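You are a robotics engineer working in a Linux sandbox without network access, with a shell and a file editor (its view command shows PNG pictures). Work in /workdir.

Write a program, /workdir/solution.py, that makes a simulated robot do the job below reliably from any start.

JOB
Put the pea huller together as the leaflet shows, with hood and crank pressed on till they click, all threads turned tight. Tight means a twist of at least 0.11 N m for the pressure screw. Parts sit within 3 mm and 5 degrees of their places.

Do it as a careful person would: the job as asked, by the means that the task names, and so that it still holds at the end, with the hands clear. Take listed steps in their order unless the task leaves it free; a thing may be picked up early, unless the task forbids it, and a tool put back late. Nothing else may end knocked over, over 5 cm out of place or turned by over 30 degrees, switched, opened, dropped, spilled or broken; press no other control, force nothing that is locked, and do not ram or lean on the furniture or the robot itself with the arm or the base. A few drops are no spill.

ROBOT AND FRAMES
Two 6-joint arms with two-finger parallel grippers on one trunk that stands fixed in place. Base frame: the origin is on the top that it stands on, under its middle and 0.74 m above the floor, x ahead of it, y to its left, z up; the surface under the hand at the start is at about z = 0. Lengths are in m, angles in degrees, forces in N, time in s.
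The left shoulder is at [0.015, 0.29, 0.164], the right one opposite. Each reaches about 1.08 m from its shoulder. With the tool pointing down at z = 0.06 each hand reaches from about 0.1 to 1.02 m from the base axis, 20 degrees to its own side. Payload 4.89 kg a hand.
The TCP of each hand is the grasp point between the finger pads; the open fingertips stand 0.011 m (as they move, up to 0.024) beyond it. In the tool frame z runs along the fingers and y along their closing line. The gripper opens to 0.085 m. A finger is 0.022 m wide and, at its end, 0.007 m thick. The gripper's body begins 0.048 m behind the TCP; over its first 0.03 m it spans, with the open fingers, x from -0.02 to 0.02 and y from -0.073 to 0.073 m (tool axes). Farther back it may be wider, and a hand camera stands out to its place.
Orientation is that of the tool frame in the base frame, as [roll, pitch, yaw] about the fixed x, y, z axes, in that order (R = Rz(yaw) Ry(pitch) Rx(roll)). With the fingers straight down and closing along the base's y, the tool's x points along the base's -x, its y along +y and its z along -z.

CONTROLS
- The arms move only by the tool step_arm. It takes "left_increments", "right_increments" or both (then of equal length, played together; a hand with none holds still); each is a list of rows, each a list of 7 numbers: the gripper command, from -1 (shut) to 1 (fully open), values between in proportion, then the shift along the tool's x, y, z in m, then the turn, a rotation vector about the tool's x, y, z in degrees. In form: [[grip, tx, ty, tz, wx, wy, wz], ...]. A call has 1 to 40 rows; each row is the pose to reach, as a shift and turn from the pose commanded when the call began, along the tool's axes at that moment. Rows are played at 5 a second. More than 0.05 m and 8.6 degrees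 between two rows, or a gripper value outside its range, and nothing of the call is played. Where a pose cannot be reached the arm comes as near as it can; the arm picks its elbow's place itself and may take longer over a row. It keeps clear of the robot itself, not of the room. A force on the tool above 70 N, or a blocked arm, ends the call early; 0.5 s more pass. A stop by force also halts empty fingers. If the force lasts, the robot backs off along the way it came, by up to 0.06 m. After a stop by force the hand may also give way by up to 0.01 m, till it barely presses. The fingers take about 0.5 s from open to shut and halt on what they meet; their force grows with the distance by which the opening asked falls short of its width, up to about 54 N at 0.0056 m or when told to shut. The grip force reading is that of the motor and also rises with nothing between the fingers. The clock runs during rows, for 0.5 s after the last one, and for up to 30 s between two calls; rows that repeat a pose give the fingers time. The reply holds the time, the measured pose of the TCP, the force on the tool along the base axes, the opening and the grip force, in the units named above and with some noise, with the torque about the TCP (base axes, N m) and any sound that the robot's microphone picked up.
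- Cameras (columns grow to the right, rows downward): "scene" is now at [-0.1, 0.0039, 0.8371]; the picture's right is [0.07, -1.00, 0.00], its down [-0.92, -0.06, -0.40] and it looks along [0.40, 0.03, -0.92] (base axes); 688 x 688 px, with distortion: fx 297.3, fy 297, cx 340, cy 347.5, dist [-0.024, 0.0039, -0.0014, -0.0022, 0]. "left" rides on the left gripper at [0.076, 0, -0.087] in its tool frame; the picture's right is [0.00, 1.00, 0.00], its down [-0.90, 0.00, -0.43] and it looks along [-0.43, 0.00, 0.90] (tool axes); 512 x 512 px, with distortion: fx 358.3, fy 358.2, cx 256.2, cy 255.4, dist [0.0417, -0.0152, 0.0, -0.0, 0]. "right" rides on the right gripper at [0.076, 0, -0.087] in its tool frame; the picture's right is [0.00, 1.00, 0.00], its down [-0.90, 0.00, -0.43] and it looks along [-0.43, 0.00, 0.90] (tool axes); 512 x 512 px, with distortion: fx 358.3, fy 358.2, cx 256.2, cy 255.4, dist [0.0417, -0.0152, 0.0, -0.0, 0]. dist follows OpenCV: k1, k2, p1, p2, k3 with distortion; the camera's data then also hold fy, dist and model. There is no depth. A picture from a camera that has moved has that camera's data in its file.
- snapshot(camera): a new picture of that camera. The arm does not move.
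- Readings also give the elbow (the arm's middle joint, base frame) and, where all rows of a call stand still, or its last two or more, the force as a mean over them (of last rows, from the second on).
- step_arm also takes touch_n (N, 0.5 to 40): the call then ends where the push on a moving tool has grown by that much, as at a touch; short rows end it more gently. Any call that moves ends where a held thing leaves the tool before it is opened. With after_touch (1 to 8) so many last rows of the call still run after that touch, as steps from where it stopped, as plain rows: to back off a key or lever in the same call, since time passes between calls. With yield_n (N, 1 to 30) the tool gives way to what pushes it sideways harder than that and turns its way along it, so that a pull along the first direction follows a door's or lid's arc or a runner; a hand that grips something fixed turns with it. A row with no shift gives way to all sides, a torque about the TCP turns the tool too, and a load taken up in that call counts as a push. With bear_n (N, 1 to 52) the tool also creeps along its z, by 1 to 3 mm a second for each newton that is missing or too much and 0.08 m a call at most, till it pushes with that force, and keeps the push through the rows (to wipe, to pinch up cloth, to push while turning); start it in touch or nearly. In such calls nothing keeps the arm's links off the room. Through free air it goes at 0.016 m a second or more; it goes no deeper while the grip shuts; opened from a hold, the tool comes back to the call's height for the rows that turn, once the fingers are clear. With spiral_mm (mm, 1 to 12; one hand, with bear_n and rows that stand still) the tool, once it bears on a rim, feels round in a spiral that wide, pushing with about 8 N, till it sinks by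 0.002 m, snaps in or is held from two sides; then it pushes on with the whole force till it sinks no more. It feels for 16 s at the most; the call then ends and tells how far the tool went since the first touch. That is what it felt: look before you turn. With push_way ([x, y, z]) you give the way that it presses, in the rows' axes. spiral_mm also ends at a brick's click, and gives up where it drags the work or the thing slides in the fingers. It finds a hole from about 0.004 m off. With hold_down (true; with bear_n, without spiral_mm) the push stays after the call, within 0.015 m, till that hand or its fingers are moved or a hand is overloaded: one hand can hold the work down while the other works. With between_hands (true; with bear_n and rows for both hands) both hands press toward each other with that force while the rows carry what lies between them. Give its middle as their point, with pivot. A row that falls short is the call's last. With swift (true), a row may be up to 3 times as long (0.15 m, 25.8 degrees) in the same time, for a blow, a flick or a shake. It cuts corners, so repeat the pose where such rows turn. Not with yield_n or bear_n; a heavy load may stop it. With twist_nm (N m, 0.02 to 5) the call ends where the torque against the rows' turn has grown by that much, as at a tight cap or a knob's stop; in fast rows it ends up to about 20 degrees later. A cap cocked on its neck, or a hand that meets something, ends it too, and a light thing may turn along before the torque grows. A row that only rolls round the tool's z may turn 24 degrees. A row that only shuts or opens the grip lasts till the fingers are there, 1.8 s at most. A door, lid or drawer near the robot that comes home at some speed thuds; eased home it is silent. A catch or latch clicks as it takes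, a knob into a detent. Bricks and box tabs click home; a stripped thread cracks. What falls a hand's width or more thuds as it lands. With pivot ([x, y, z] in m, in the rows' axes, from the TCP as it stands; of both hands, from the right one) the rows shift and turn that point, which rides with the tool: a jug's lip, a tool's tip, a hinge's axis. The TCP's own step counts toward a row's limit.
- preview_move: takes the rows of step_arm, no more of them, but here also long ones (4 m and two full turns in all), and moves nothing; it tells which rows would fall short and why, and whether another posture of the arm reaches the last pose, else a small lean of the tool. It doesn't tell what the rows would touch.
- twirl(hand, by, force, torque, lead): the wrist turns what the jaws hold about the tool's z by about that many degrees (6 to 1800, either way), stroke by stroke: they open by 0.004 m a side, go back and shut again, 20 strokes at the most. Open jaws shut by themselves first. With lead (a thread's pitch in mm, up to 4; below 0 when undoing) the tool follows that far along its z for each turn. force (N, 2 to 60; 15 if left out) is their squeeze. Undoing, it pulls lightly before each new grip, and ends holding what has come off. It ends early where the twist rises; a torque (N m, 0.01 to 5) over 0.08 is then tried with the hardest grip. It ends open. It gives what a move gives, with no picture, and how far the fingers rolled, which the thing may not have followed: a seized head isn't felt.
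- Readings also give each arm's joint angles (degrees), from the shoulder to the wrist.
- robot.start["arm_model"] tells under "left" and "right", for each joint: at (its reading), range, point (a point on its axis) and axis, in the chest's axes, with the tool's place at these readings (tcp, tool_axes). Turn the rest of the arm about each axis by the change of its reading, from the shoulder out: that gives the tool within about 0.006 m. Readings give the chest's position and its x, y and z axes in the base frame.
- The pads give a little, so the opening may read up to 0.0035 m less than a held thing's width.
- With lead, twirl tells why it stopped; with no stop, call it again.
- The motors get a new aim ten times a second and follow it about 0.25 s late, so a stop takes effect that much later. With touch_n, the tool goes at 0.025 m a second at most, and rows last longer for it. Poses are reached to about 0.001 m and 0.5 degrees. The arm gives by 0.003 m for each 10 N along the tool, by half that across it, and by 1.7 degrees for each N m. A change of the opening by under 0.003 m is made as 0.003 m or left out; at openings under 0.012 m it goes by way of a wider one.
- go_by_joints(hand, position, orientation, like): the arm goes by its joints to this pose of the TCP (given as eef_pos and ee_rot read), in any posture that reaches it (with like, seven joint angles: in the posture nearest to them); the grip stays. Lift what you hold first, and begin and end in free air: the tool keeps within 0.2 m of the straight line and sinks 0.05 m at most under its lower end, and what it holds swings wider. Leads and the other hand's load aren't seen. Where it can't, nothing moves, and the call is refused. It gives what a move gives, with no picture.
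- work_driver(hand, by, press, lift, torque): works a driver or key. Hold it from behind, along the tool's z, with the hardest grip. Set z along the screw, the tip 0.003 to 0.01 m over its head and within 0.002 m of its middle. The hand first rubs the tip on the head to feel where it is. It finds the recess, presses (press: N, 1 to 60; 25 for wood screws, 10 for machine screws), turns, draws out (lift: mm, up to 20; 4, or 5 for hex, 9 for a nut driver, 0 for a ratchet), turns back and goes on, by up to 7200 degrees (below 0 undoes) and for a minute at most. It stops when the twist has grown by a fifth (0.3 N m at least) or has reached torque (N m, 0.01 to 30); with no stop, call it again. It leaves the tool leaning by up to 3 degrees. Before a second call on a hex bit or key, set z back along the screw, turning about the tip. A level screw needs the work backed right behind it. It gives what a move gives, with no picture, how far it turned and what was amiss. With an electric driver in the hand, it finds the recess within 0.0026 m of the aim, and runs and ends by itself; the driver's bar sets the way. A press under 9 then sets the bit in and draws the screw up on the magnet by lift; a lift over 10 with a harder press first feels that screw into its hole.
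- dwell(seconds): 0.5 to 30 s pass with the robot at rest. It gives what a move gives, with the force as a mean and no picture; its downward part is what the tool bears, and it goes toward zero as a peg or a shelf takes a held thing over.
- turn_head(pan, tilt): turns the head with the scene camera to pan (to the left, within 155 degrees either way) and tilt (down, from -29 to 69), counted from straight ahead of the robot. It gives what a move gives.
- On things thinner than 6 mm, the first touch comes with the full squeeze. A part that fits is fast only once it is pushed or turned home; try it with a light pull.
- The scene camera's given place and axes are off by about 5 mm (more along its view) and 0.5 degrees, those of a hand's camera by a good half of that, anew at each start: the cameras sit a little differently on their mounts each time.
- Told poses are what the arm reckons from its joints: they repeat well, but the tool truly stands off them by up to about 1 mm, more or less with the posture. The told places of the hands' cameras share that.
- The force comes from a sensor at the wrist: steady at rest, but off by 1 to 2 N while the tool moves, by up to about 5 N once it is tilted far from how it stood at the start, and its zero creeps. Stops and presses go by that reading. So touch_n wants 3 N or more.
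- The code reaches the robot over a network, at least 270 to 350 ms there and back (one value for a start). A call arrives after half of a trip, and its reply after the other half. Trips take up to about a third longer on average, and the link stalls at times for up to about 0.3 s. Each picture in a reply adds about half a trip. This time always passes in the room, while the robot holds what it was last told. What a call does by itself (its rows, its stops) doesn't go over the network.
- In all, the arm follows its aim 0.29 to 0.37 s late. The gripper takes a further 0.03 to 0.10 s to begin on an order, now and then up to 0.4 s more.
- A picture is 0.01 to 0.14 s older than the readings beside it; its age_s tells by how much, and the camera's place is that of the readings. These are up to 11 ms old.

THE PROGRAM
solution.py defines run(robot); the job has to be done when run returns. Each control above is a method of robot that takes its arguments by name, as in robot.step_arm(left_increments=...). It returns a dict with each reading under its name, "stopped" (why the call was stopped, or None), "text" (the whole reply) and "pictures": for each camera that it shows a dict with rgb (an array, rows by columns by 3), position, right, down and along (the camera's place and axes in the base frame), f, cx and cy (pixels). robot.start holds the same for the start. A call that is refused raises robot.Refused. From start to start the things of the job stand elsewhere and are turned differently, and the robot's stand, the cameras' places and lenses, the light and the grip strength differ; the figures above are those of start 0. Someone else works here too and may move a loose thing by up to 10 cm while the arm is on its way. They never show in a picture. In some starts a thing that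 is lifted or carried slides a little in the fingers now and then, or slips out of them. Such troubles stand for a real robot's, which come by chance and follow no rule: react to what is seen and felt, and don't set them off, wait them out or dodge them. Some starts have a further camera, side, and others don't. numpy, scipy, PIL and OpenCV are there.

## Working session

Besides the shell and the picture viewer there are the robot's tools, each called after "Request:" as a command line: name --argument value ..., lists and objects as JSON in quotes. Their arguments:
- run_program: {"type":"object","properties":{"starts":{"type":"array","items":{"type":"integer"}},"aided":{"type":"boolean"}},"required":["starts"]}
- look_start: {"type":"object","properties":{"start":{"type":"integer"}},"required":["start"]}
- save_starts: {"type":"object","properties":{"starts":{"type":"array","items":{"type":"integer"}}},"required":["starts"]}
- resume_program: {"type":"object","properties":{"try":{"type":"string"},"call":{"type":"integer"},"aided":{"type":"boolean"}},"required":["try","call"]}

Start 0 reads:
clock: 0.0
left_eef_pos: [0.6216, 0.0825, 0.3014]
left_ee_rot: [180.0, 0.0, -180.0]
left_wrist_force: [0.0, 0.0, 0.0]
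left_moment: [0.0, 0.0, 0.0]
left_gripper_width: 0.0851
left_gripper_force: 0.1
left_joint angles: [19.2, 20.6, 0.0, 72.1, 92.7, 90.0, 19.2]
left_elbow: [0.1989, 0.364, 0.562]
right_eef_pos: [0.489, -0.2767, 0.3933]
right_ee_rot: [-179.9, 0.0, 180.0]
right_wrist_force: [0.0, 0.0, 0.0]
right_moment: [0.0, 0.0, 0.0]
right_gripper_width: 0.0851
right_gripper_force: 0.0
right_joint angles: [1.3, -7.7, 0.0, 90.3, 82.7, 90.1, 1.3]
right_elbow: [0.0029, -0.4141, 0.5851]
chest position: [0.0002, 0.0001, 0.1641]
chest axes: [[1.0, 0.0, 0.0], [0.0, 1.0, 0.0], [0.0, 0.0, 1.0]]
head pan, tilt: [3.8, 66.6]
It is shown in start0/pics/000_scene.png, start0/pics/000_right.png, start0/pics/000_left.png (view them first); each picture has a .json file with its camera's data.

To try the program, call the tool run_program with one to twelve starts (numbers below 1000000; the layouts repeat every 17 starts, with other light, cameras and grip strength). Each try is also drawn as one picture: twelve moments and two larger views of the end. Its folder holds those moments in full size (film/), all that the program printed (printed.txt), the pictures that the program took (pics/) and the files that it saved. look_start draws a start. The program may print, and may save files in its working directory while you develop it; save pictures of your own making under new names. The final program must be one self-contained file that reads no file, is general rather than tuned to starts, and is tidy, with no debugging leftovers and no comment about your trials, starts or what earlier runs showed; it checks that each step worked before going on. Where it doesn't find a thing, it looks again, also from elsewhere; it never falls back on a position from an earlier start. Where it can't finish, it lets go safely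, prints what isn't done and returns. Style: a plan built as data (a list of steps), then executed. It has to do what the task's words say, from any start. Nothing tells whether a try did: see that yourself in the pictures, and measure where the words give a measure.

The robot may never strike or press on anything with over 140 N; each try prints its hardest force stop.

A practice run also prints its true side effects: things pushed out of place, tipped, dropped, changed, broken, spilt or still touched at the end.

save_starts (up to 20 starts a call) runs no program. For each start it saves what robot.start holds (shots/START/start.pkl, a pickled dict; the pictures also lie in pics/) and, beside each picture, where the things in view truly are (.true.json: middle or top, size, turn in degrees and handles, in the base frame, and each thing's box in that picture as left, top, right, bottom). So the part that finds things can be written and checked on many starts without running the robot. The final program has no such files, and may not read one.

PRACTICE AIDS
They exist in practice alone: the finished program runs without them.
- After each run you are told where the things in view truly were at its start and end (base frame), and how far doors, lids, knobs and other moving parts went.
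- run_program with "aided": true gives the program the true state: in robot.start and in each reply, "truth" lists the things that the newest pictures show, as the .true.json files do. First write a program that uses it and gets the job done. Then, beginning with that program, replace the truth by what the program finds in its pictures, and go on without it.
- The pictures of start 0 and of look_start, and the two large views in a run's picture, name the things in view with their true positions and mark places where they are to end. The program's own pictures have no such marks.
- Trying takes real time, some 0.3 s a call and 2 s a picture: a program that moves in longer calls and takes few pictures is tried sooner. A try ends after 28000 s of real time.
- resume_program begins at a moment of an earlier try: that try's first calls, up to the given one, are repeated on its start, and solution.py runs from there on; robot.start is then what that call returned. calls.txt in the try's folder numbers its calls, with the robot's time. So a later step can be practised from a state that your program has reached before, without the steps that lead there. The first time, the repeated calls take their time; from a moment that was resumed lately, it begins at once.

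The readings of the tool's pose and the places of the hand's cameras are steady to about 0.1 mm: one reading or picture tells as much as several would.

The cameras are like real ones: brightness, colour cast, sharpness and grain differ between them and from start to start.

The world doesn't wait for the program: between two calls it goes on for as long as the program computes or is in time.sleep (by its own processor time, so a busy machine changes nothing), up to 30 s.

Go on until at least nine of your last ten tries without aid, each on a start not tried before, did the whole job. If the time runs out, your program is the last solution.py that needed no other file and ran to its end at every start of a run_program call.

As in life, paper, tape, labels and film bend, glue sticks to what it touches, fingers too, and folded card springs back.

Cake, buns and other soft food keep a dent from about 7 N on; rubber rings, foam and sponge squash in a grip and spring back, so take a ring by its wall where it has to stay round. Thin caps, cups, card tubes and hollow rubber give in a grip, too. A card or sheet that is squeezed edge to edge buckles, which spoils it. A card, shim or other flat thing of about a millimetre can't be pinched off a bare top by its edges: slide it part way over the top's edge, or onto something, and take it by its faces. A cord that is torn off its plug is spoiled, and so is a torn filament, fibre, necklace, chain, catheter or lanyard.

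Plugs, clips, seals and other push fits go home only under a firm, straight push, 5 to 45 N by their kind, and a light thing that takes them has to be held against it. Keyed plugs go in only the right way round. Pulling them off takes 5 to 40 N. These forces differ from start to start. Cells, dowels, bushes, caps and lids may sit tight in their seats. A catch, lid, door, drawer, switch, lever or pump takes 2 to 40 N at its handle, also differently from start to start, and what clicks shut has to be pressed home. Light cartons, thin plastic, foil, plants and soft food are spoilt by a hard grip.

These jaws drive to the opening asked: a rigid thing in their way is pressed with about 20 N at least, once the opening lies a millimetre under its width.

```bash
cd /workdir; ls -laR . | head -50; for f in start0/pics/*.json; do echo $f; cat $f; echo; done; nproc; free -g; python3 -c "import cv2, scipy, numpy; print(cv2.__version__, scipy.__version__, numpy.__version__)"; pip list 2>/dev/null
```

```text
.:
total 16
drwxr-xr-x  4 agent agent 4096 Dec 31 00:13 .
drwxr-xr-x 22 root  root  4096 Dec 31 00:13 ..
drwxr-xr-x  2 agent agent 4096 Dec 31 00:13 pics
drwxr-xr-x  3 agent agent 4096 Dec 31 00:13 start0

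./pics:
total 8
drwxr-xr-x 2 agent agent 4096 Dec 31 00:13 .
drwxr-xr-x 4 agent agent 4096 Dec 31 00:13 ..

./start0:
total 12
drwxr-xr-x 3 agent agent 4096 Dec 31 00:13 .
drwxr-xr-x 4 agent agent 4096 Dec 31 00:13 ..
drwxr-xr-x 2 agent agent 4096 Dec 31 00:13 pics

./start0/pics:
total 1344
drwxr-xr-x 2 agent agent   4096 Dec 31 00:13 .
drwxr-xr-x 3 agent agent   4096 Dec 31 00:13 ..
-rw-r--r-- 1 agent agent    270 Jan  1  1970 000_left.json
-rw-r--r-- 1 agent agent 405181 Jan  1  1970 000_left.png
-rw-r--r-- 1 agent agent    269 Jan  1  1970 000_right.json
-rw-r--r-- 1 agent agent 307304 Jan  1  1970 000_right.png
-rw-r--r-- 1 agent agent    275 Jan  1  1970 000_scene.json
-rw-r--r-- 1 agent agent 635717 Jan  1  1970 000_scene.png
start0/pics/000_left.json
{"position": [0.5456, 0.0833, 0.3882], "right": [0.0013, 1.0, -0.0017], "down": [0.9017, -0.0004, 0.4324], "along": [0.4324, -0.0021, -0.9017], "f": 358.3, "cx": 256.2, "cy": 255.4, "fy": 358.2, "dist": [0.0417, -0.0152, 0.0, -0.0, 0], "model": "radial", "age_s": 0.051}
start0/pics/000_right.json
{"position": [0.4127, -0.2763, 0.4797], "right": [0.0013, 1.0, -0.0024], "down": [0.902, -0.0002, 0.4318], "along": [0.4318, -0.0028, -0.902], "f": 358.3, "cx": 256.2, "cy": 255.4, "fy": 358.2, "dist": [0.0417, -0.0152, 0.0, -0.0, 0], "model": "radial", "age_s": 0.052}
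start0/pics/000_scene.json
{"position": [-0.1, 0.0039, 0.8371], "right": [0.0662, -0.9978, 0.0], "down": [-0.9159, -0.0608, -0.3967], "along": [0.3958, 0.0263, -0.9179], "f": 297.3, "cx": 340.0, "cy": 347.5, "fy": 297.0, "dist": [-0.024, 0.0039, -0.0014, -0.0022, 0], "model": "radial", "age_s": 0.056}
2
               total        used        free      shared  buff/cache   available
Mem:               3           0           3           0           0           3
Swap:              0           0           0
4.12.0 1.16.1 2.3.5
```

View /workdir/start0/pics/000_scene.png

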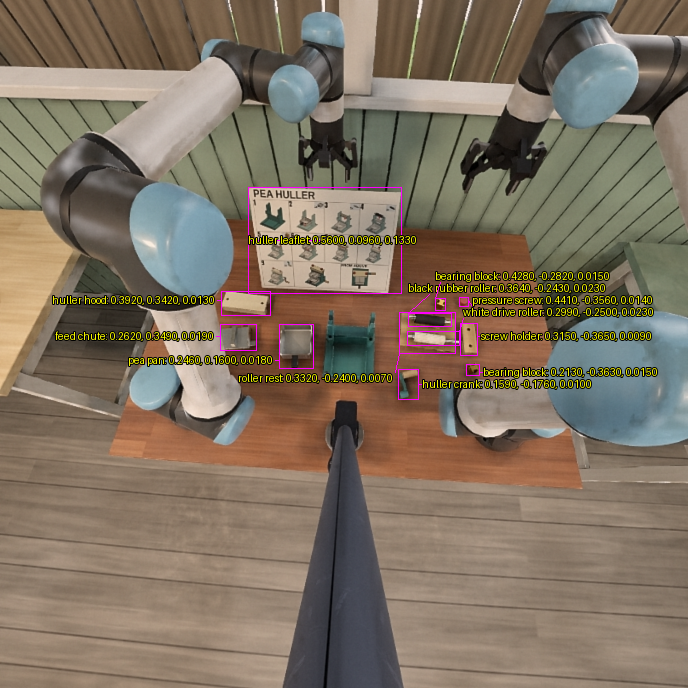

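View /workdir/start0/pics/000_right.png

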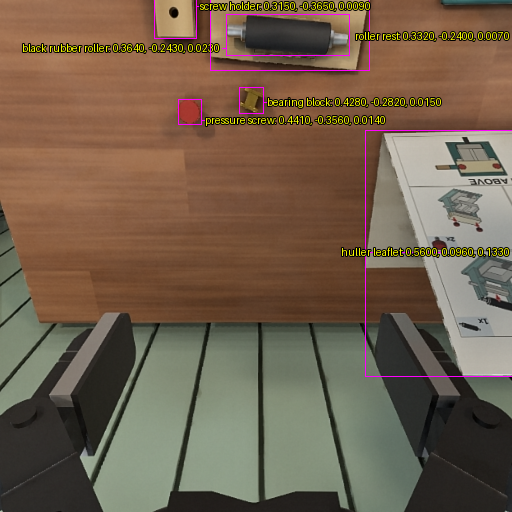

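View /workdir/start0/pics/000_left.png

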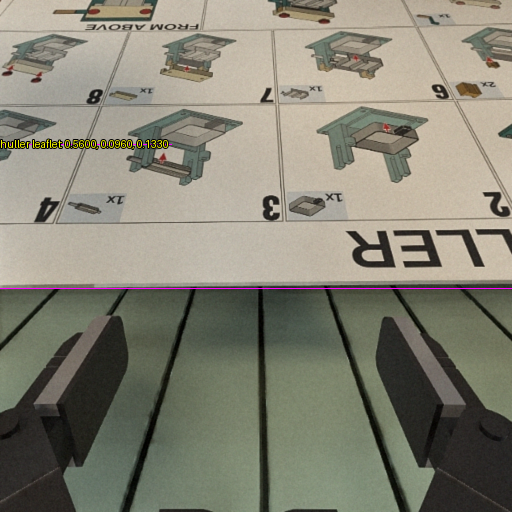

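Request:
save_starts --starts '[0,1,2,3,4,5,6,7,8,9,10,11,12,13,14,15,16]'

```text
shots/0: start.pkl, pics/000_scene.true.json, pics/000_right.true.json, pics/000_left.true.json
shots/1: start.pkl, pics/000_scene.true.json, pics/000_right.true.json, pics/000_left.true.json, pics/000_side.true.json
shots/2: start.pkl, pics/000_scene.true.json, pics/000_right.true.json, pics/000_left.true.json
shots/3: start.pkl, pics/000_scene.true.json, pics/000_right.true.json, pics/000_left.true.json
shots/4: start.pkl, pics/000_scene.true.json, pics/000_right.true.json, pics/000_left.true.json
shots/5: start.pkl, pics/000_scene.true.json, pics/000_right.true.json, pics/000_left.true.json
shots/6: start.pkl, pics/000_scene.true.json, pics/000_right.true.json, pics/000_left.true.json, pics/000_side.true.json
shots/7: start.pkl, pics/000_scene.true.json, pics/000_right.true.json, pics/000_left.true.json
shots/8: start.pkl, pics/000_scene.true.json, pics/000_right.true.json, pics/000_left.true.json
shots/9: start.pkl, pics/000_scene.true.json, pics/000_right.true.json, pics/000_left.true.json
shots/10: start.pkl, pics/000_scene.true.json, pics/000_right.true.json, pics/000_left.true.json
shots/11: start.pkl, pics/000_scene.true.json, pics/000_right.true.json, pics/000_left.true.json
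shots/12: start.pkl, pics/000_scene.true.json, pics/000_right.true.json, pics/000_left.true.json, pics/000_side.true.json
shots/13: start.pkl, pics/000_scene.true.json, pics/000_right.true.json, pics/000_left.true.json
shots/14: start.pkl, pics/000_scene.true.json, pics/000_right.true.json, pics/000_left.true.json
shots/15: start.pkl, pics/000_scene.true.json, pics/000_right.true.json, pics/000_left.true.json
shots/16: start.pkl, pics/000_scene.true.json, pics/000_right.true.json, pics/000_left.true.json
```

```bash
cd /workdir; ls -R shots/0 shots/1; cat shots/0/pics/000_scene.true.json; echo; python3 -c "
import pickle
s=pickle.load(open('shots/1/start.pkl','rb'))
for k,v in s.items():
    if k=='pictures':
        for c,p in v.items(): print(c,{a:(b if a!='rgb' else b.shape) for a,b in p.items()})
    else: print(k,':',v)
"
```

```text
shots/0:
pics
start.pkl

shots/0/pics:
000_left.json
000_left.png
000_left.true.json
000_right.json
000_right.png
000_right.true.json
000_scene.json
000_scene.png
000_scene.true.json

shots/1:
pics
start.pkl

shots/1/pics:
000_left.json
000_left.png
000_left.true.json
000_right.json
000_right.png
000_right.true.json
000_scene.json
000_scene.png
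000_scene.true.json
000_side.json
000_side.png
000_side.true.json
{"time_s": 0.0, "things": [{"name": "pea pan", "centre": [0.246, 0.16, 0.018], "size": [0.092, 0.138, 0.036], "yaw": -86.0, "tilt": 0, "foot_top_z": [0.0, 0.036], "box": [279, 324, 313, 368]}, {"name": "white drive roller", "centre": [0.299, -0.25, 0.023], "size": [0.03, 0.03, 0.156], "yaw": 70.0, "tilt": 90, "foot_top_z": [0.008, 0.038], "box": [407, 331, 459, 345]}, {"name": "black rubber roller", "centre": [0.364, -0.243, 0.023], "size": [0.03, 0.03, 0.132], "yaw": 11.0, "tilt": 90, "foot_top_z": [0.008, 0.038], "box": [408, 313, 451, 326]}, {"name": "bearing block", "centre": [0.213, -0.363, 0.015], "size": [0.021, 0.022, 0.03], "yaw": 111.0, "tilt": 0, "foot_top_z": [0.0, 0.03], "box": [466, 364, 479, 375]}, {"name": "bearing block", "centre": [0.428, -0.282, 0.015], "size": [0.021, 0.022, 0.03], "yaw": -21.0, "tilt": 0, "foot_top_z": [0.0, 0.03], "box": [435, 298, 445, 310]}, {"name": "feed chute", "centre": [0.262, 0.349, 0.019], "size": [0.128, 0.071, 0.038], "yaw": 98.0, "tilt": 0, "foot_top_z": [0.0, 0.038], "box": [220, 324, 256, 350]}, {"name": "huller hood", "centre": [0.392, 0.342, 0.013], "size": [0.14, 0.056, 0.026], "yaw": 86.0, "tilt": 0, "foot_top_z": [0.0, 0.026], "box": [221, 291, 270, 315]}, {"name": "pressure screw", "centre": [0.441, -0.356, 0.014], "size": [0.026, 0.026, 0.028], "yaw": 170.0, "tilt": 0, "foot_top_z": [0.0, 0.028], "box": [459, 297, 468, 306]}, {"name": "huller crank", "centre": [0.159, -0.176, 0.01], "size": [0.075, 0.02, 0.072], "yaw": 15.0, "tilt": 90, "foot_top_z": [0.0, 0.02], "box": [398, 369, 418, 399]}, {"name": "huller leaflet", "centre": [0.56, 0.096, 0.133], "size": [0.42, 0.193, 0.265], "yaw": -89.0, "tilt": 0, "foot_top_z": [0.0, 0.265], "box": [248, 187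, 401, 293]}, {"name": "roller rest", "centre": [0.332, -0.24, 0.007], "size": [0.17, 0.116, 0.013], "yaw": -94.0, "tilt": 0, "foot_top_z": [0.0, 0.013], "box": [399, 312, 455, 353]}, {"name": "screw holder", "centre": [0.315, -0.365, 0.009], "size": [0.1, 0.04, 0.017], "yaw": 0.0, "tilt": 0, "foot_top_z": [0.0, 0.017], "box": [460, 323, 477, 355]}]}
stopped : None
text : clock: 0.0
left_eef_pos: [0.3882, -0.0117, 0.3629]
left_ee_rot: [-180.0, 0.0, 180.0]
left_wrist_force: [0.0, 0.0, 0.0]
left_moment: [0.0, 0.0, 0.0]
left_gripper_width: 0.0851
left_gripper_force: 0.0
left_joint angles: [38.4, 4.5, 0.0, 83.0, 87.5, 90.0, 38.4]
left_elbow: [0.0819, 0.3941, 0.5879]
right_eef_pos: [0.4192, -0.6054, 0.3429]
right_ee_rot: [-179.9, 0.1, 180.0]
right_wrist_force: [0.0, 0.0, 0.0]
right_moment: [0.0, 0.0, 0.0]
right_gripper_width: 0.0851
right_gripper_force: 0.0
right_joint angles: [-46.7, -15.1, 0.0, 103.6, 88.5, 90.0, -46.6]
right_elbow: [-0.011, -0.335, 0.5738]
chest position: [0.0001, -0.0001, 0.164]
chest axes: [[1.0, 0.0, 0.0], [0.0, 1.0, 0.0], [0.0, 0.0, 1.0]]
head pan, tilt: [-14.9, 66.8]
clock : 0.0
left_eef_pos : [0.3882, -0.0117, 0.3629]
left_ee_rot : [-180.0, 0.0, 180.0]
left_wrist_force : [0.0, 0.0, 0.0]
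left_moment : [0.0, 0.0, 0.0]
left_gripper_width : 0.0851
left_gripper_force : 0.0
left_joint angles : [38.4, 4.5, 0.0, 83.0, 87.5, 90.0, 38.4]
left_elbow : [0.0819, 0.3941, 0.5879]
right_eef_pos : [0.4192, -0.6054, 0.3429]
right_ee_rot : [-179.9, 0.1, 180.0]
right_wrist_force : [0.0, 0.0, 0.0]
right_moment : [0.0, 0.0, 0.0]
right_gripper_width : 0.0851
right_gripper_force : 0.0
right_joint angles : [-46.7, -15.1, 0.0, 103.6, 88.5, 90.0, -46.6]
right_elbow : [-0.011, -0.335, 0.5738]
chest position : [0.0001, -0.0001, 0.164]
chest axes : [[1.0, 0.0, 0.0], [0.0, 1.0, 0.0], [0.0, 0.0, 1.0]]
head pan, tilt : [-14.9, 66.8]
scene {'position': array([-0.1021, -0.0155,  0.8369]), 'right': array([-0.2576, -0.9662,  0.    ]), 'down': array([-0.8879,  0.2367, -0.3946]), 'along': array([ 0.3812, -0.1016, -0.9189]), 'f': 277.5, 'cx': 340.0, 'cy': 347.5, 'fy': 277.3, 'dist': array([-0.024 ,  0.0039, -0.0014, -0.0022,  0.    ]), 'model': 'radial', 'age_s': 0.051, 'rgb': (688, 688, 3)}
right {'position': array([ 0.343 , -0.6054,  0.4291]), 'right': array([-1.e-04,  1.e+00, -1.e-03]), 'down': array([9.018e-01, 5.000e-04, 4.321e-01]), 'along': array([ 4.321e-01, -8.000e-04, -9.018e-01]), 'f': 358.3, 'cx': 256.2, 'cy': 255.4, 'fy': 358.2, 'dist': array([ 0.0417, -0.0152,  0.    , -0.    ,  0.    ]), 'model': 'radial', 'age_s': 0.048, 'rgb': (512, 512, 3)}
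left {'position': array([ 0.3114, -0.0125,  0.4494]), 'right': array([ 0.e+00,  1.e+00, -2.e-04]), 'down': array([9.024e-01, 1.000e-04, 4.311e-01]), 'along': array([ 4.311e-01, -1.000e-04, -9.024e-01]), 'f': 358.3, 'cx': 256.2, 'cy': 255.4, 'fy': 358.2, 'dist': array([ 0.0417, -0.0152,  0.    , -0.    ,  0.    ]), 'model': 'radial', 'age_s': 0.029, 'rgb': (512, 512, 3)}
side {'position': array([1.3433, 1.7518, 1.5779]), 'right': array([-0.8694,  0.4942,  0.    ]), 'down': array([ 0.2768,  0.4869, -0.8284]), 'along': array([-0.4094, -0.7202, -0.5601]), 'f': 753.8, 'cx': 442.2, 'cy': 274.2, 'fy': 753.6, 'dist': array([ 0.0606, -0.0172,  0.0003,  0.001 ,  0.    ]), 'model': 'radial', 'age_s': 0.016, 'rgb': (560, 904, 3)}
arm_model : {'left': {'at': [38.45, 4.55, 0.0, 82.97, 87.54, 89.99, 38.44], 'range': [[-170.0, 170.0], [-95.0, 112.0], [0.0, 0.0], [2.0, 164.0], [-66.0, 273.0], [-170.0, 170.0], [-175.0, 175.0]], 'point': [[0.06, 0.42, 0.0], [-0.0258, 0.3119, 0.0], [-0.0258, 0.3119, 0.0], [0.082, 0.3936, 0.4237], [0.3887, 0.1501, 0.4407], [0.3098, 0.0506, 0.4407], [0.3881, -0.0116, 0.3408]], 'axis': [[0.0, 0.0, -1.0], [0.6218, 0.7832, 0.0], [0.0, 0.0, 0.0], [0.6218, 0.7832, 0.0], [-0.6218, -0.7832, 0.0], [0.7832, -0.6218, 0.0006], [-0.0003, 0.0005, 1.0]], 'slides': [False, False, False, False, False, False, False], 'tcp': [0.3882, -0.0117, 0.1987], 'tool_axes': [[-1.0, 0.0002, -0.0003], [0.0002, 1.0, -0.0005], [0.0003, -0.0005, -1.0]]}, 'right': {'at': [-46.65, -15.11, 0.0, 103.57, 88.55, 89.98, -46.64], 'range': [[-170.0, 170.0], [-95.0, 112.0], [0.0, 0.0], [2.0, 164.0], [-66.0, 273.0], [-170.0, 170.0], [-175.0, 175.0]], 'point': [[0.06, -0.42, 0.0], [0.1604, -0.3253, 0.0], [0.1604, -0.3253, 0.0], [-0.011, -0.3346, 0.4103], [0.258, -0.6196, 0.4209], [0.3504, -0.5324, 0.4209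], [0.4191, -0.6052, 0.3211]], 'axis': [[0.0, 0.0, 1.0], [0.7272, 0.6864, 0.0], [0.0, 0.0, 0.0], [0.7272, 0.6864, 0.0], [-0.7272, -0.6864, 0.0], [-0.6864, 0.7272, -0.0016], [0.0014, -0.001, -1.0]], 'slides': [False, False, False, False, False, False, False], 'tcp': [0.4193, -0.6054, 0.179], 'tool_axes': [[-1.0, 0.0002, -0.0014], [0.0002, 1.0, -0.001], [0.0014, -0.001, -1.0]]}}
```

```bash
cd /workdir; mkdir -p tmp; python3 -c "
import json,glob,pickle
import numpy as np
np.set_printoptions(precision=3,suppress=True)
for s in range(17):
    st=pickle.load(open(f'shots/{s}/start.pkl','rb'))
    print('==',s,st['left_eef_pos'],st['right_eef_pos'],st['head pan, tilt'],st['pictures']['scene']['position'],st['pictures']['scene']['f'], st['chest position'])
    t=json.load(open(f'shots/{s}/pics/000_scene.true.json'))
    for th in t['things']:
        print('  ',th['name'],th['centre'],th['size'],th['yaw'],th['tilt'], {k:v for k,v in th.items() if k not in('name','centre','size','yaw','tilt','box','foot_top_z')} or '')
"
python3 -c "
import cv2,numpy as np
ims=[cv2.imread(f'shots/{s}/pics/000_scene.png') for s in range(17)]
for k in range(3):
    sub=ims[k*6:k*6+6]
    while len(sub)<6: sub.append(sub[0]*0)
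    cv2.imwrite(f'tmp/m{k}.jpg',np.vstack([np.hstack(sub[:3]),np.hstack(sub[3:])]))
"
```

```text
== 0 [0.6216, 0.0825, 0.3014] [0.489, -0.2767, 0.3933] [3.8, 66.6] [-0.1    0.004  0.837] 297.3 [0.0002, 0.0001, 0.1641]
   pea pan [0.246, 0.16, 0.018] [0.092, 0.138, 0.036] -86.0 0 
   white drive roller [0.299, -0.25, 0.023] [0.03, 0.03, 0.156] 70.0 90 
   black rubber roller [0.364, -0.243, 0.023] [0.03, 0.03, 0.132] 11.0 90 
   bearing block [0.213, -0.363, 0.015] [0.021, 0.022, 0.03] 111.0 0 
   bearing block [0.428, -0.282, 0.015] [0.021, 0.022, 0.03] -21.0 0 
   feed chute [0.262, 0.349, 0.019] [0.128, 0.071, 0.038] 98.0 0 
   huller hood [0.392, 0.342, 0.013] [0.14, 0.056, 0.026] 86.0 0 
   pressure screw [0.441, -0.356, 0.014] [0.026, 0.026, 0.028] 170.0 0 
   huller crank [0.159, -0.176, 0.01] [0.075, 0.02, 0.072] 15.0 90 
   huller leaflet [0.56, 0.096, 0.133] [0.42, 0.193, 0.265] -89.0 0 
   roller rest [0.332, -0.24, 0.007] [0.17, 0.116, 0.013] -94.0 0 
   screw holder [0.315, -0.365, 0.009] [0.1, 0.04, 0.017] 0.0 0 
== 1 [0.3882, -0.0117, 0.3629] [0.4192, -0.6054, 0.3429] [-14.9, 66.8] [-0.102 -0.015  0.837] 277.5 [0.0001, -0.0001, 0.164]
   pea pan [0.33, 0.078, 0.018] [0.092, 0.138, 0.036] -16.0 0 
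   white drive roller [0.288, -0.322, 0.023] [0.03, 0.03, 0.156] 74.0 90 
   black rubber roller [0.352, -0.31, 0.023] [0.03, 0.03, 0.132] 15.0 90 
   bearing block [0.393, -0.084, 0.015] [0.021, 0.022, 0.03] 57.0 0 
   bearing block [0.402, -0.594, 0.015] [0.021, 0.022, 0.03] 31.0 0 
   feed chute [0.141, 0.117, 0.019] [0.128, 0.071, 0.038] -23.0 0 
   huller hood [0.444, 0.262, 0.013] [0.14, 0.056, 0.026] 2.0 0 
   pressure screw [0.436, -0.292, 0.014] [0.026, 0.026, 0.028] -29.0 0 
   pressure screw [0.35, -0.576, 0.014] [0.026, 0.026, 0.028] 169.0 0 
   huller crank [0.08, -0.186, 0.01] [0.075, 0.02, 0.072] 33.0 90 
   huller leaflet [0.609, -0.07, 0.133] [0.42, 0.193, 0.265] -102.0 0 
   screw holder [0.315, -0.465, 0.009] [0.1, 0.04, 0.017] 0.0 0 
== 2 [0.5605, -0.0074, 0.3334] [0.5605, -0.4136, 0.3838] [-10.8, 66.4] [-0.101 -0.011  0.837] 374.1 [-0.0002, 0.0, 0.1642]
   pea pan [0.358, 0.135, 0.018] [0.092, 0.138, 0.036] 160.0 0 
   white drive roller [0.305, -0.269, 0.023] [0.03, 0.03, 0.156] 64.0 90 
   black rubber roller [0.37, -0.268, 0.023] [0.03, 0.03, 0.132] 5.0 90 
   bearing block [0.406, -0.078, 0.015] [0.021, 0.022, 0.03] -5.0 0 
   bearing block [0.471, -0.335, 0.015] [0.021, 0.022, 0.03] -57.0 0 
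   feed chute [0.199, 0.158, 0.019] [0.128, 0.071, 0.038] -154.0 0 
   huller hood [0.351, 0.272, 0.013] [0.14, 0.056, 0.026] 177.0 0 
   pressure screw [0.186, -0.144, 0.014] [0.026, 0.026, 0.028] 174.0 0 
   pressure screw [0.392, -0.496, 0.014] [0.026, 0.026, 0.028] 142.0 0 
   huller crank [0.114, -0.22, 0.01] [0.075, 0.02, 0.072] 5.0 90 
   huller leaflet [0.604, -0.054, 0.133] [0.42, 0.193, 0.265] -80.0 0 
   screw holder [0.315, -0.415, 0.009] [0.1, 0.04, 0.017] 0.0 0 
== 3 [0.4725, 0.0424, 0.4007] [0.5427, -0.3327, 0.3907] [0.2, 64.2] [-0.097  0.     0.84 ] 343.5 [0.0001, 0.0001, 0.1638]
   pea pan [0.125, 0.176, 0.018] [0.092, 0.138, 0.036] 167.0 0 
   white drive roller [0.288, -0.239, 0.023] [0.03, 0.03, 0.156] 68.0 90 
   black rubber roller [0.353, -0.234, 0.023] [0.03, 0.03, 0.132] 9.0 90 
   bearing block [0.116, -0.077, 0.015] [0.021, 0.022, 0.03] 162.0 0 
   bearing block [0.221, -0.26, 0.015] [0.021, 0.022, 0.03] -19.0 0 
   feed chute [0.274, 0.214, 0.019] [0.128, 0.071, 0.038] -4.0 0 
   huller hood [0.434, 0.352, 0.013] [0.14, 0.056, 0.026] 38.0 0 
   pressure screw [0.46, -0.174, 0.014] [0.026, 0.026, 0.028] 159.0 0 
   pressure screw [0.343, -0.428, 0.014] [0.026, 0.026, 0.028] 7.0 0 
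   huller crank [0.144, -0.164, 0.01] [0.075, 0.02, 0.072] -9.0 90 
   huller leaflet [0.617, 0.003, 0.133] [0.42, 0.193, 0.265] -96.0 0 
   screw holder [0.315, -0.365, 0.009] [0.1, 0.04, 0.017] 0.0 0 
== 4 [0.4633, 0.1031, 0.3705] [0.4718, -0.302, 0.3579] [1.5, 68.8] [-0.103  0.002  0.835] 333.6 [-0.0, 0.0, 0.1642]
   pea pan [0.26, 0.168, 0.018] [0.092, 0.138, 0.036] -25.0 0 
   white drive roller [0.302, -0.198, 0.023] [0.03, 0.03, 0.156] 77.0 90 
   black rubber roller [0.365, -0.183, 0.023] [0.03, 0.03, 0.132] 18.0 90 
   bearing block [0.465, -0.271, 0.015] [0.021, 0.022, 0.03] -55.0 0 
   bearing block [0.212, -0.423, 0.015] [0.021, 0.022, 0.03] 64.0 0 
   feed chute [0.037, 0.272, 0.019] [0.128, 0.071, 0.038] -18.0 0 
   huller hood [0.353, 0.382, 0.013] [0.14, 0.056, 0.026] 99.0 0 
   pressure screw [0.459, -0.386, 0.014] [0.026, 0.026, 0.028] -66.0 0 
   pressure screw [0.118, -0.188, 0.014] [0.026, 0.026, 0.028] -159.0 0 
   huller crank [0.203, -0.17, 0.01] [0.075, 0.02, 0.072] -18.0 90 
   huller leaflet [0.592, 0.021, 0.133] [0.42, 0.193, 0.265] -88.0 0 
   screw holder [0.315, -0.365, 0.009] [0.1, 0.04, 0.017] 0.0 0 
   roller rest [0.333, -0.185, 0.007] [0.17, 0.116, 0.013] -87.0 0 
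== 5 [0.5595, 0.0413, 0.326] [0.445, -0.3404, 0.3507] [-5.1, 63.8] [-0.097 -0.006  0.84 ] 321.0 [-0.0, 0.0, 0.164]
   pea pan [0.286, 0.11, 0.018] [0.092, 0.138, 0.036] 28.0 0 
   white drive roller [0.3, -0.348, 0.023] [0.03, 0.03, 0.156] 71.0 90 
   black rubber roller [0.364, -0.34, 0.023] [0.03, 0.03, 0.132] 12.0 90 
   bearing block [0.466, -0.29, 0.015] [0.021, 0.022, 0.03] -3.0 0 
   bearing block [0.23, -0.367, 0.015] [0.021, 0.022, 0.03] 135.0 0 
   feed chute [0.089, 0.168, 0.019] [0.128, 0.071, 0.038] -75.0 0 
   huller hood [0.354, 0.242, 0.013] [0.14, 0.056, 0.026] 5.0 0 
   pressure screw [0.352, -0.217, 0.014] [0.026, 0.026, 0.028] 24.0 0 
   pressure screw [0.083, -0.066, 0.014] [0.026, 0.026, 0.028] 60.0 0 
   huller crank [0.216, -0.255, 0.01] [0.075, 0.02, 0.072] 0.0 90 
   huller leaflet [0.577, 0.005, 0.133] [0.42, 0.193, 0.265] -86.0 0 
   roller rest [0.332, -0.338, 0.007] [0.17, 0.116, 0.013] -93.0 0 
   screw holder [0.315, -0.465, 0.009] [0.1, 0.04, 0.017] 0.0 0 
== 6 [0.3876, -0.0092, 0.3617] [0.3013, -0.7742, 0.3242] [-10.6, 66.7] [-0.101 -0.011  0.837] 277.2 [-0.0, -0.0001, 0.1641]
   pea pan [0.122, 0.089, 0.018] [0.092, 0.138, 0.036] 163.0 0 
   white drive roller [0.298, -0.33, 0.023] [0.03, 0.03, 0.156] 62.0 90 
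   black rubber roller [0.363, -0.331, 0.023] [0.03, 0.03, 0.132] 3.0 90 
   bearing block [0.387, -0.162, 0.015] [0.021, 0.022, 0.03] -173.0 0 
   bearing block [0.119, -0.283, 0.015] [0.021, 0.022, 0.03] 137.0 0 
   feed chute [0.107, 0.271, 0.019] [0.128, 0.071, 0.038] 79.0 0 
   huller hood [0.369, 0.225, 0.013] [0.14, 0.056, 0.026] 65.0 0 
   pressure screw [0.44, -0.346, 0.014] [0.026, 0.026, 0.028] -33.0 0 
   pressure screw [0.368, -0.563, 0.014] [0.026, 0.026, 0.028] -137.0 0 
   huller crank [0.194, -0.251, 0.01] [0.075, 0.02, 0.072] 2.0 90 
   huller leaflet [0.587, -0.129, 0.133] [0.42, 0.193, 0.265] -88.0 0 
   screw holder [0.315, -0.465, 0.009] [0.1, 0.04, 0.017] 0.0 0 
== 7 [0.4549, 0.1362, 0.4002] [0.6537, -0.2813, 0.2715] [-0.6, 68.8] [-0.103 -0.001  0.835] 378.4 [0.0, 0.0001, 0.1642]
   pea pan [0.391, 0.165, 0.018] [0.092, 0.138, 0.036] 20.0 0 
   white drive roller [0.301, -0.237, 0.023] [0.03, 0.03, 0.156] 77.0 90 
   black rubber roller [0.364, -0.222, 0.023] [0.03, 0.03, 0.132] 18.0 90 
   bearing block [0.354, -0.104, 0.015] [0.021, 0.022, 0.03] 55.0 0 
   bearing block [0.113, -0.062, 0.015] [0.021, 0.022, 0.03] -2.0 0 
   feed chute [0.167, 0.296, 0.019] [0.128, 0.071, 0.038] -76.0 0 
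   huller hood [0.355, 0.372, 0.013] [0.14, 0.056, 0.026] -85.0 0 
   pressure screw [0.433, -0.445, 0.014] [0.026, 0.026, 0.028] 131.0 0 
   huller crank [0.169, -0.14, 0.01] [0.075, 0.02, 0.072] 10.0 90 
   huller leaflet [0.603, 0.097, 0.133] [0.42, 0.193, 0.265] -92.0 0 
   roller rest [0.332, -0.224, 0.007] [0.17, 0.116, 0.013] -87.0 0 
   screw holder [0.315, -0.365, 0.009] [0.1, 0.04, 0.017] 0.0 0 
== 8 [0.538, 0.1591, 0.3437] [0.6187, -0.3147, 0.3585] [3.3, 68.8] [-0.103  0.003  0.835] 359.9 [-0.0002, 0.0002, 0.164]
   pea pan [0.324, 0.196, 0.018] [0.092, 0.138, 0.036] 73.0 0 
   white drive roller [0.283, -0.243, 0.023] [0.03, 0.03, 0.156] 76.0 90 
   black rubber roller [0.347, -0.229, 0.023] [0.03, 0.03, 0.132] 18.0 90 
   bearing block [0.373, -0.107, 0.015] [0.021, 0.022, 0.03] 49.0 0 
   bearing block [0.43, -0.319, 0.015] [0.021, 0.022, 0.03] 166.0 0 
   feed chute [0.096, 0.163, 0.019] [0.128, 0.071, 0.038] 67.0 0 
   huller hood [0.372, 0.349, 0.013] [0.14, 0.056, 0.026] -127.0 0 
   pressure screw [0.078, -0.148, 0.014] [0.026, 0.026, 0.028] -131.0 0 
   pressure screw [0.191, -0.279, 0.014] [0.026, 0.026, 0.028] 117.0 0 
   huller crank [0.171, -0.127, 0.01] [0.075, 0.02, 0.072] -6.0 90 
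   huller leaflet [0.592, -0.042, 0.133] [0.42, 0.193, 0.265] -97.0 0 
== 9 [0.4947, 0.4799, 0.3275] [0.5609, 0.0254, 0.3217] [18.2, 68.8] [-0.106  0.018  0.835] 358.9 [0.0001, 0.0001, 0.1641]
   pea pan [0.297, 0.325, 0.018] [0.092, 0.138, 0.036] 93.0 0 
   white drive roller [0.284, -0.078, 0.023] [0.03, 0.03, 0.156] 74.0 90 
   black rubber roller [0.348, -0.066, 0.023] [0.03, 0.03, 0.132] 15.0 90 
   bearing block [0.143, -0.087, 0.015] [0.021, 0.022, 0.03] 25.0 0 
   bearing block [0.203, -0.088, 0.015] [0.021, 0.022, 0.03] 134.0 0 
   huller hood [0.331, 0.47, 0.013] [0.14, 0.056, 0.026] -80.0 0 
   pressure screw [0.381, -0.241, 0.014] [0.026, 0.026, 0.028] -169.0 0 
   pressure screw [0.053, -0.252, 0.014] [0.026, 0.026, 0.028] -164.0 0 
   huller crank [0.105, -0.002, 0.01] [0.075, 0.02, 0.072] 5.0 90 
   huller leaflet [0.522, 0.229, 0.133] [0.42, 0.193, 0.265] -89.0 0 
   roller rest [0.316, -0.066, 0.007] [0.17, 0.116, 0.013] -90.0 0 
== 10 [0.4885, 0.2757, 0.4025] [0.5332, -0.1745, 0.356] [10.3, 68.8] [-0.104  0.01   0.835] 321.8 [0.0001, -0.0002, 0.164]
   pea pan [0.248, 0.205, 0.018] [0.092, 0.138, 0.036] -106.0 0 
   white drive roller [0.283, -0.17, 0.023] [0.03, 0.03, 0.156] 76.0 90 
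   black rubber roller [0.347, -0.156, 0.023] [0.03, 0.03, 0.132] 17.0 90 
   bearing block [0.416, -0.275, 0.015] [0.021, 0.022, 0.03] 16.0 0 
   bearing block [0.034, -0.129, 0.015] [0.021, 0.022, 0.03] -147.0 0 
   feed chute [0.058, 0.217, 0.019] [0.128, 0.071, 0.038] -55.0 0 
   huller hood [0.335, 0.339, 0.013] [0.14, 0.056, 0.026] 15.0 0 
   pressure screw [0.156, -0.296, 0.014] [0.026, 0.026, 0.028] -104.0 0 
   pressure screw [0.373, -0.021, 0.014] [0.026, 0.026, 0.028] -3.0 0 
   huller crank [0.119, -0.116, 0.01] [0.075, 0.02, 0.072] 34.0 90 
   huller leaflet [0.603, 0.05, 0.133] [0.42, 0.193, 0.265] -83.0 0 
   roller rest [0.315, -0.157, 0.007] [0.17, 0.116, 0.013] -88.0 0 
   screw holder [0.315, -0.315, 0.009] [0.1, 0.04, 0.017] 0.0 0 
== 11 [0.5134, 0.3431, 0.3049] [0.5448, -0.1341, 0.3145] [6.5, 68.8] [-0.103  0.006  0.835] 335.5 [0.0003, 0.0, 0.1642]
   pea pan [0.188, 0.253, 0.018] [0.092, 0.138, 0.036] 64.0 0 
   white drive roller [0.246, -0.185, 0.023] [0.03, 0.03, 0.156] 71.0 90 
   black rubber roller [0.31, -0.176, 0.023] [0.03, 0.03, 0.132] 13.0 90 
   bearing block [0.356, -0.317, 0.015] [0.021, 0.022, 0.03] 111.0 0 
   bearing block [0.048, -0.225, 0.015] [0.021, 0.022, 0.03] 86.0 0 
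   feed chute [0.033, 0.131, 0.019] [0.128, 0.071, 0.038] -68.0 0 
   huller hood [0.344, 0.449, 0.013] [0.14, 0.056, 0.026] -14.0 0 
   pressure screw [0.346, -0.37, 0.014] [0.026, 0.026, 0.028] 128.0 0 
   pressure screw [0.424, -0.206, 0.014] [0.026, 0.026, 0.028] -88.0 0 
   huller crank [0.092, -0.139, 0.01] [0.075, 0.02, 0.072] -1.0 90 
   huller leaflet [0.539, 0.07, 0.133] [0.42, 0.193, 0.265] -97.0 0 
   roller rest [0.278, -0.175, 0.007] [0.17, 0.116, 0.013] -93.0 0 
== 12 [0.5572, 0.0677, 0.3838] [0.3553, -0.7456, 0.3298] [2.6, 64.9] [-0.098  0.003  0.839] 287.4 [0.0, -0.0, 0.1639]
   pea pan [0.248, 0.067, 0.018] [0.092, 0.138, 0.036] 7.0 0 
   white drive roller [0.198, -0.333, 0.023] [0.03, 0.03, 0.156] 73.0 90 
   black rubber roller [0.262, -0.323, 0.023] [0.03, 0.03, 0.132] 14.0 90 
   bearing block [0.331, -0.361, 0.015] [0.021, 0.022, 0.03] -159.0 0 
   bearing block [0.331, -0.418, 0.015] [0.021, 0.022, 0.03] -150.0 0 
   feed chute [0.063, 0.262, 0.019] [0.128, 0.071, 0.038] 127.0 0 
   huller hood [0.21, 0.309, 0.013] [0.14, 0.056, 0.026] -115.0 0 
   pressure screw [0.325, -0.205, 0.014] [0.026, 0.026, 0.028] -69.0 0 
   pressure screw [0.271, -0.111, 0.014] [0.026, 0.026, 0.028] -92.0 0 
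   huller crank [0.003, -0.261, 0.01] [0.075, 0.02, 0.072] 11.0 90 
   huller leaflet [0.514, -0.129, 0.133] [0.42, 0.193, 0.265] -92.0 0 
   screw holder [0.215, -0.465, 0.009] [0.1, 0.04, 0.017] 0.0 0 
== 13 [0.5092, 0.236, 0.3171] [0.5491, -0.296, 0.31] [16.0, 65.7] [-0.101  0.017  0.838] 275.7 [-0.0001, 0.0, 0.1641]
   pea pan [0.137, 0.2, 0.018] [0.092, 0.138, 0.036] 108.0 0 
   white drive roller [0.329, -0.154, 0.023] [0.03, 0.03, 0.156] 77.0 90 
   black rubber roller [0.393, -0.139, 0.023] [0.03, 0.03, 0.132] 18.0 90 
   bearing block [0.431, -0.278, 0.015] [0.021, 0.022, 0.03] 53.0 0 
   bearing block [0.183, -0.284, 0.015] [0.021, 0.022, 0.03] -11.0 0 
   feed chute [0.246, 0.42, 0.019] [0.128, 0.071, 0.038] -122.0 0 
   huller hood [0.395, 0.372, 0.013] [0.14, 0.056, 0.026] 73.0 0 
   pressure screw [0.37, 0.066, 0.014] [0.026, 0.026, 0.028] 98.0 0 
   pressure screw [0.126, -0.225, 0.014] [0.026, 0.026, 0.028] 71.0 0 
   huller crank [0.137, -0.058, 0.01] [0.075, 0.02, 0.072] -25.0 90 
   huller leaflet [0.579, 0.013, 0.133] [0.42, 0.193, 0.265] -91.0 0 
   screw holder [0.315, -0.315, 0.009] [0.1, 0.04, 0.017] 0.0 0 
   roller rest [0.361, -0.141, 0.007] [0.17, 0.116, 0.013] -87.0 0 
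== 14 [0.5889, 0.2663, 0.378] [0.4606, -0.1186, 0.3761] [-0.1, 65.7] [-0.099 -0.     0.838] 335.8 [0.0, -0.0001, 0.1641]
   pea pan [0.238, 0.193, 0.018] [0.092, 0.138, 0.036] 56.0 0 
   white drive roller [0.287, -0.186, 0.023] [0.03, 0.03, 0.156] 76.0 90 
   black rubber roller [0.351, -0.171, 0.023] [0.03, 0.03, 0.132] 17.0 90 
   bearing block [0.351, 0.134, 0.015] [0.021, 0.022, 0.03] 144.0 0 
   bearing block [0.338, -0.058, 0.015] [0.021, 0.022, 0.03] -97.0 0 
   feed chute [0.203, 0.347, 0.019] [0.128, 0.071, 0.038] -22.0 0 
   huller hood [0.383, 0.353, 0.013] [0.14, 0.056, 0.026] 140.0 0 
   pressure screw [0.195, -0.392, 0.014] [0.026, 0.026, 0.028] -62.0 0 
   pressure screw [0.466, -0.203, 0.014] [0.026, 0.026, 0.028] 113.0 0 
   huller crank [0.114, -0.062, 0.01] [0.075, 0.02, 0.072] -31.0 90 
   huller leaflet [0.541, 0.053, 0.133] [0.42, 0.193, 0.265] -88.0 0 
   roller rest [0.319, -0.172, 0.007] [0.17, 0.116, 0.013] -88.0 0 
   screw holder [0.315, -0.315, 0.009] [0.1, 0.04, 0.017] 0.0 0 
== 15 [0.5433, 0.289, 0.3399] [0.5305, -0.1824, 0.3434] [16.1, 68.8] [-0.105  0.016  0.835] 321.1 [-0.0001, 0.0, 0.164]
   pea pan [0.375, 0.222, 0.018] [0.092, 0.138, 0.036] -16.0 0 
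   white drive roller [0.297, -0.115, 0.023] [0.03, 0.03, 0.156] 76.0 90 
   black rubber roller [0.36, -0.101, 0.023] [0.03, 0.03, 0.132] 17.0 90 
   bearing block [0.169, -0.133, 0.015] [0.021, 0.022, 0.03] -153.0 0 
   bearing block [0.405, 0.023, 0.015] [0.021, 0.022, 0.03] 23.0 0 
   feed chute [0.377, 0.439, 0.019] [0.128, 0.071, 0.038] -74.0 0 
   huller hood [0.099, 0.222, 0.013] [0.14, 0.056, 0.026] 53.0 0 
   pressure screw [0.46, -0.302, 0.014] [0.026, 0.026, 0.028] 152.0 0 
   pressure screw [0.493, -0.164, 0.014] [0.026, 0.026, 0.028] 95.0 0 
   huller crank [0.112, -0.039, 0.01] [0.075, 0.02, 0.072] 19.0 90 
   huller leaflet [0.599, 0.085, 0.133] [0.42, 0.193, 0.265] -92.0 0 
   roller rest [0.328, -0.102, 0.007] [0.17, 0.116, 0.013] -89.0 0 
   screw holder [0.315, -0.265, 0.009] [0.1, 0.04, 0.017] 0.0 0 
== 16 [0.3884, -0.0068, 0.3671] [0.4693, -0.4781, 0.3498] [-1.8, 67.1] [-0.1   -0.002  0.836] 327.7 [0.0, 0.0001, 0.1638]
   pea pan [0.238, 0.056, 0.018] [0.092, 0.138, 0.036] -87.0 0 
   white drive roller [0.284, -0.327, 0.023] [0.03, 0.03, 0.156] 72.0 90 
   black rubber roller [0.348, -0.318, 0.023] [0.03, 0.03, 0.132] 13.0 90 
   bearing block [0.398, -0.102, 0.015] [0.021, 0.022, 0.03] -37.0 0 
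   bearing block [0.474, -0.314, 0.015] [0.021, 0.022, 0.03] 123.0 0 
   feed chute [0.105, 0.261, 0.019] [0.128, 0.071, 0.038] -56.0 0 
   huller hood [0.331, 0.315, 0.013] [0.14, 0.056, 0.026] 99.0 0 
   pressure screw [0.417, -0.191, 0.014] [0.026, 0.026, 0.028] -168.0 0 
   huller crank [0.102, -0.198, 0.01] [0.075, 0.02, 0.072] 1.0 90 
   huller leaflet [0.596, -0.033, 0.133] [0.42, 0.193, 0.265] -90.0 0 
   screw holder [0.315, -0.465, 0.009] [0.1, 0.04, 0.017] 0.0 0 
   roller rest [0.316, -0.317, 0.007] [0.17, 0.116, 0.013] -92.0 0 
```

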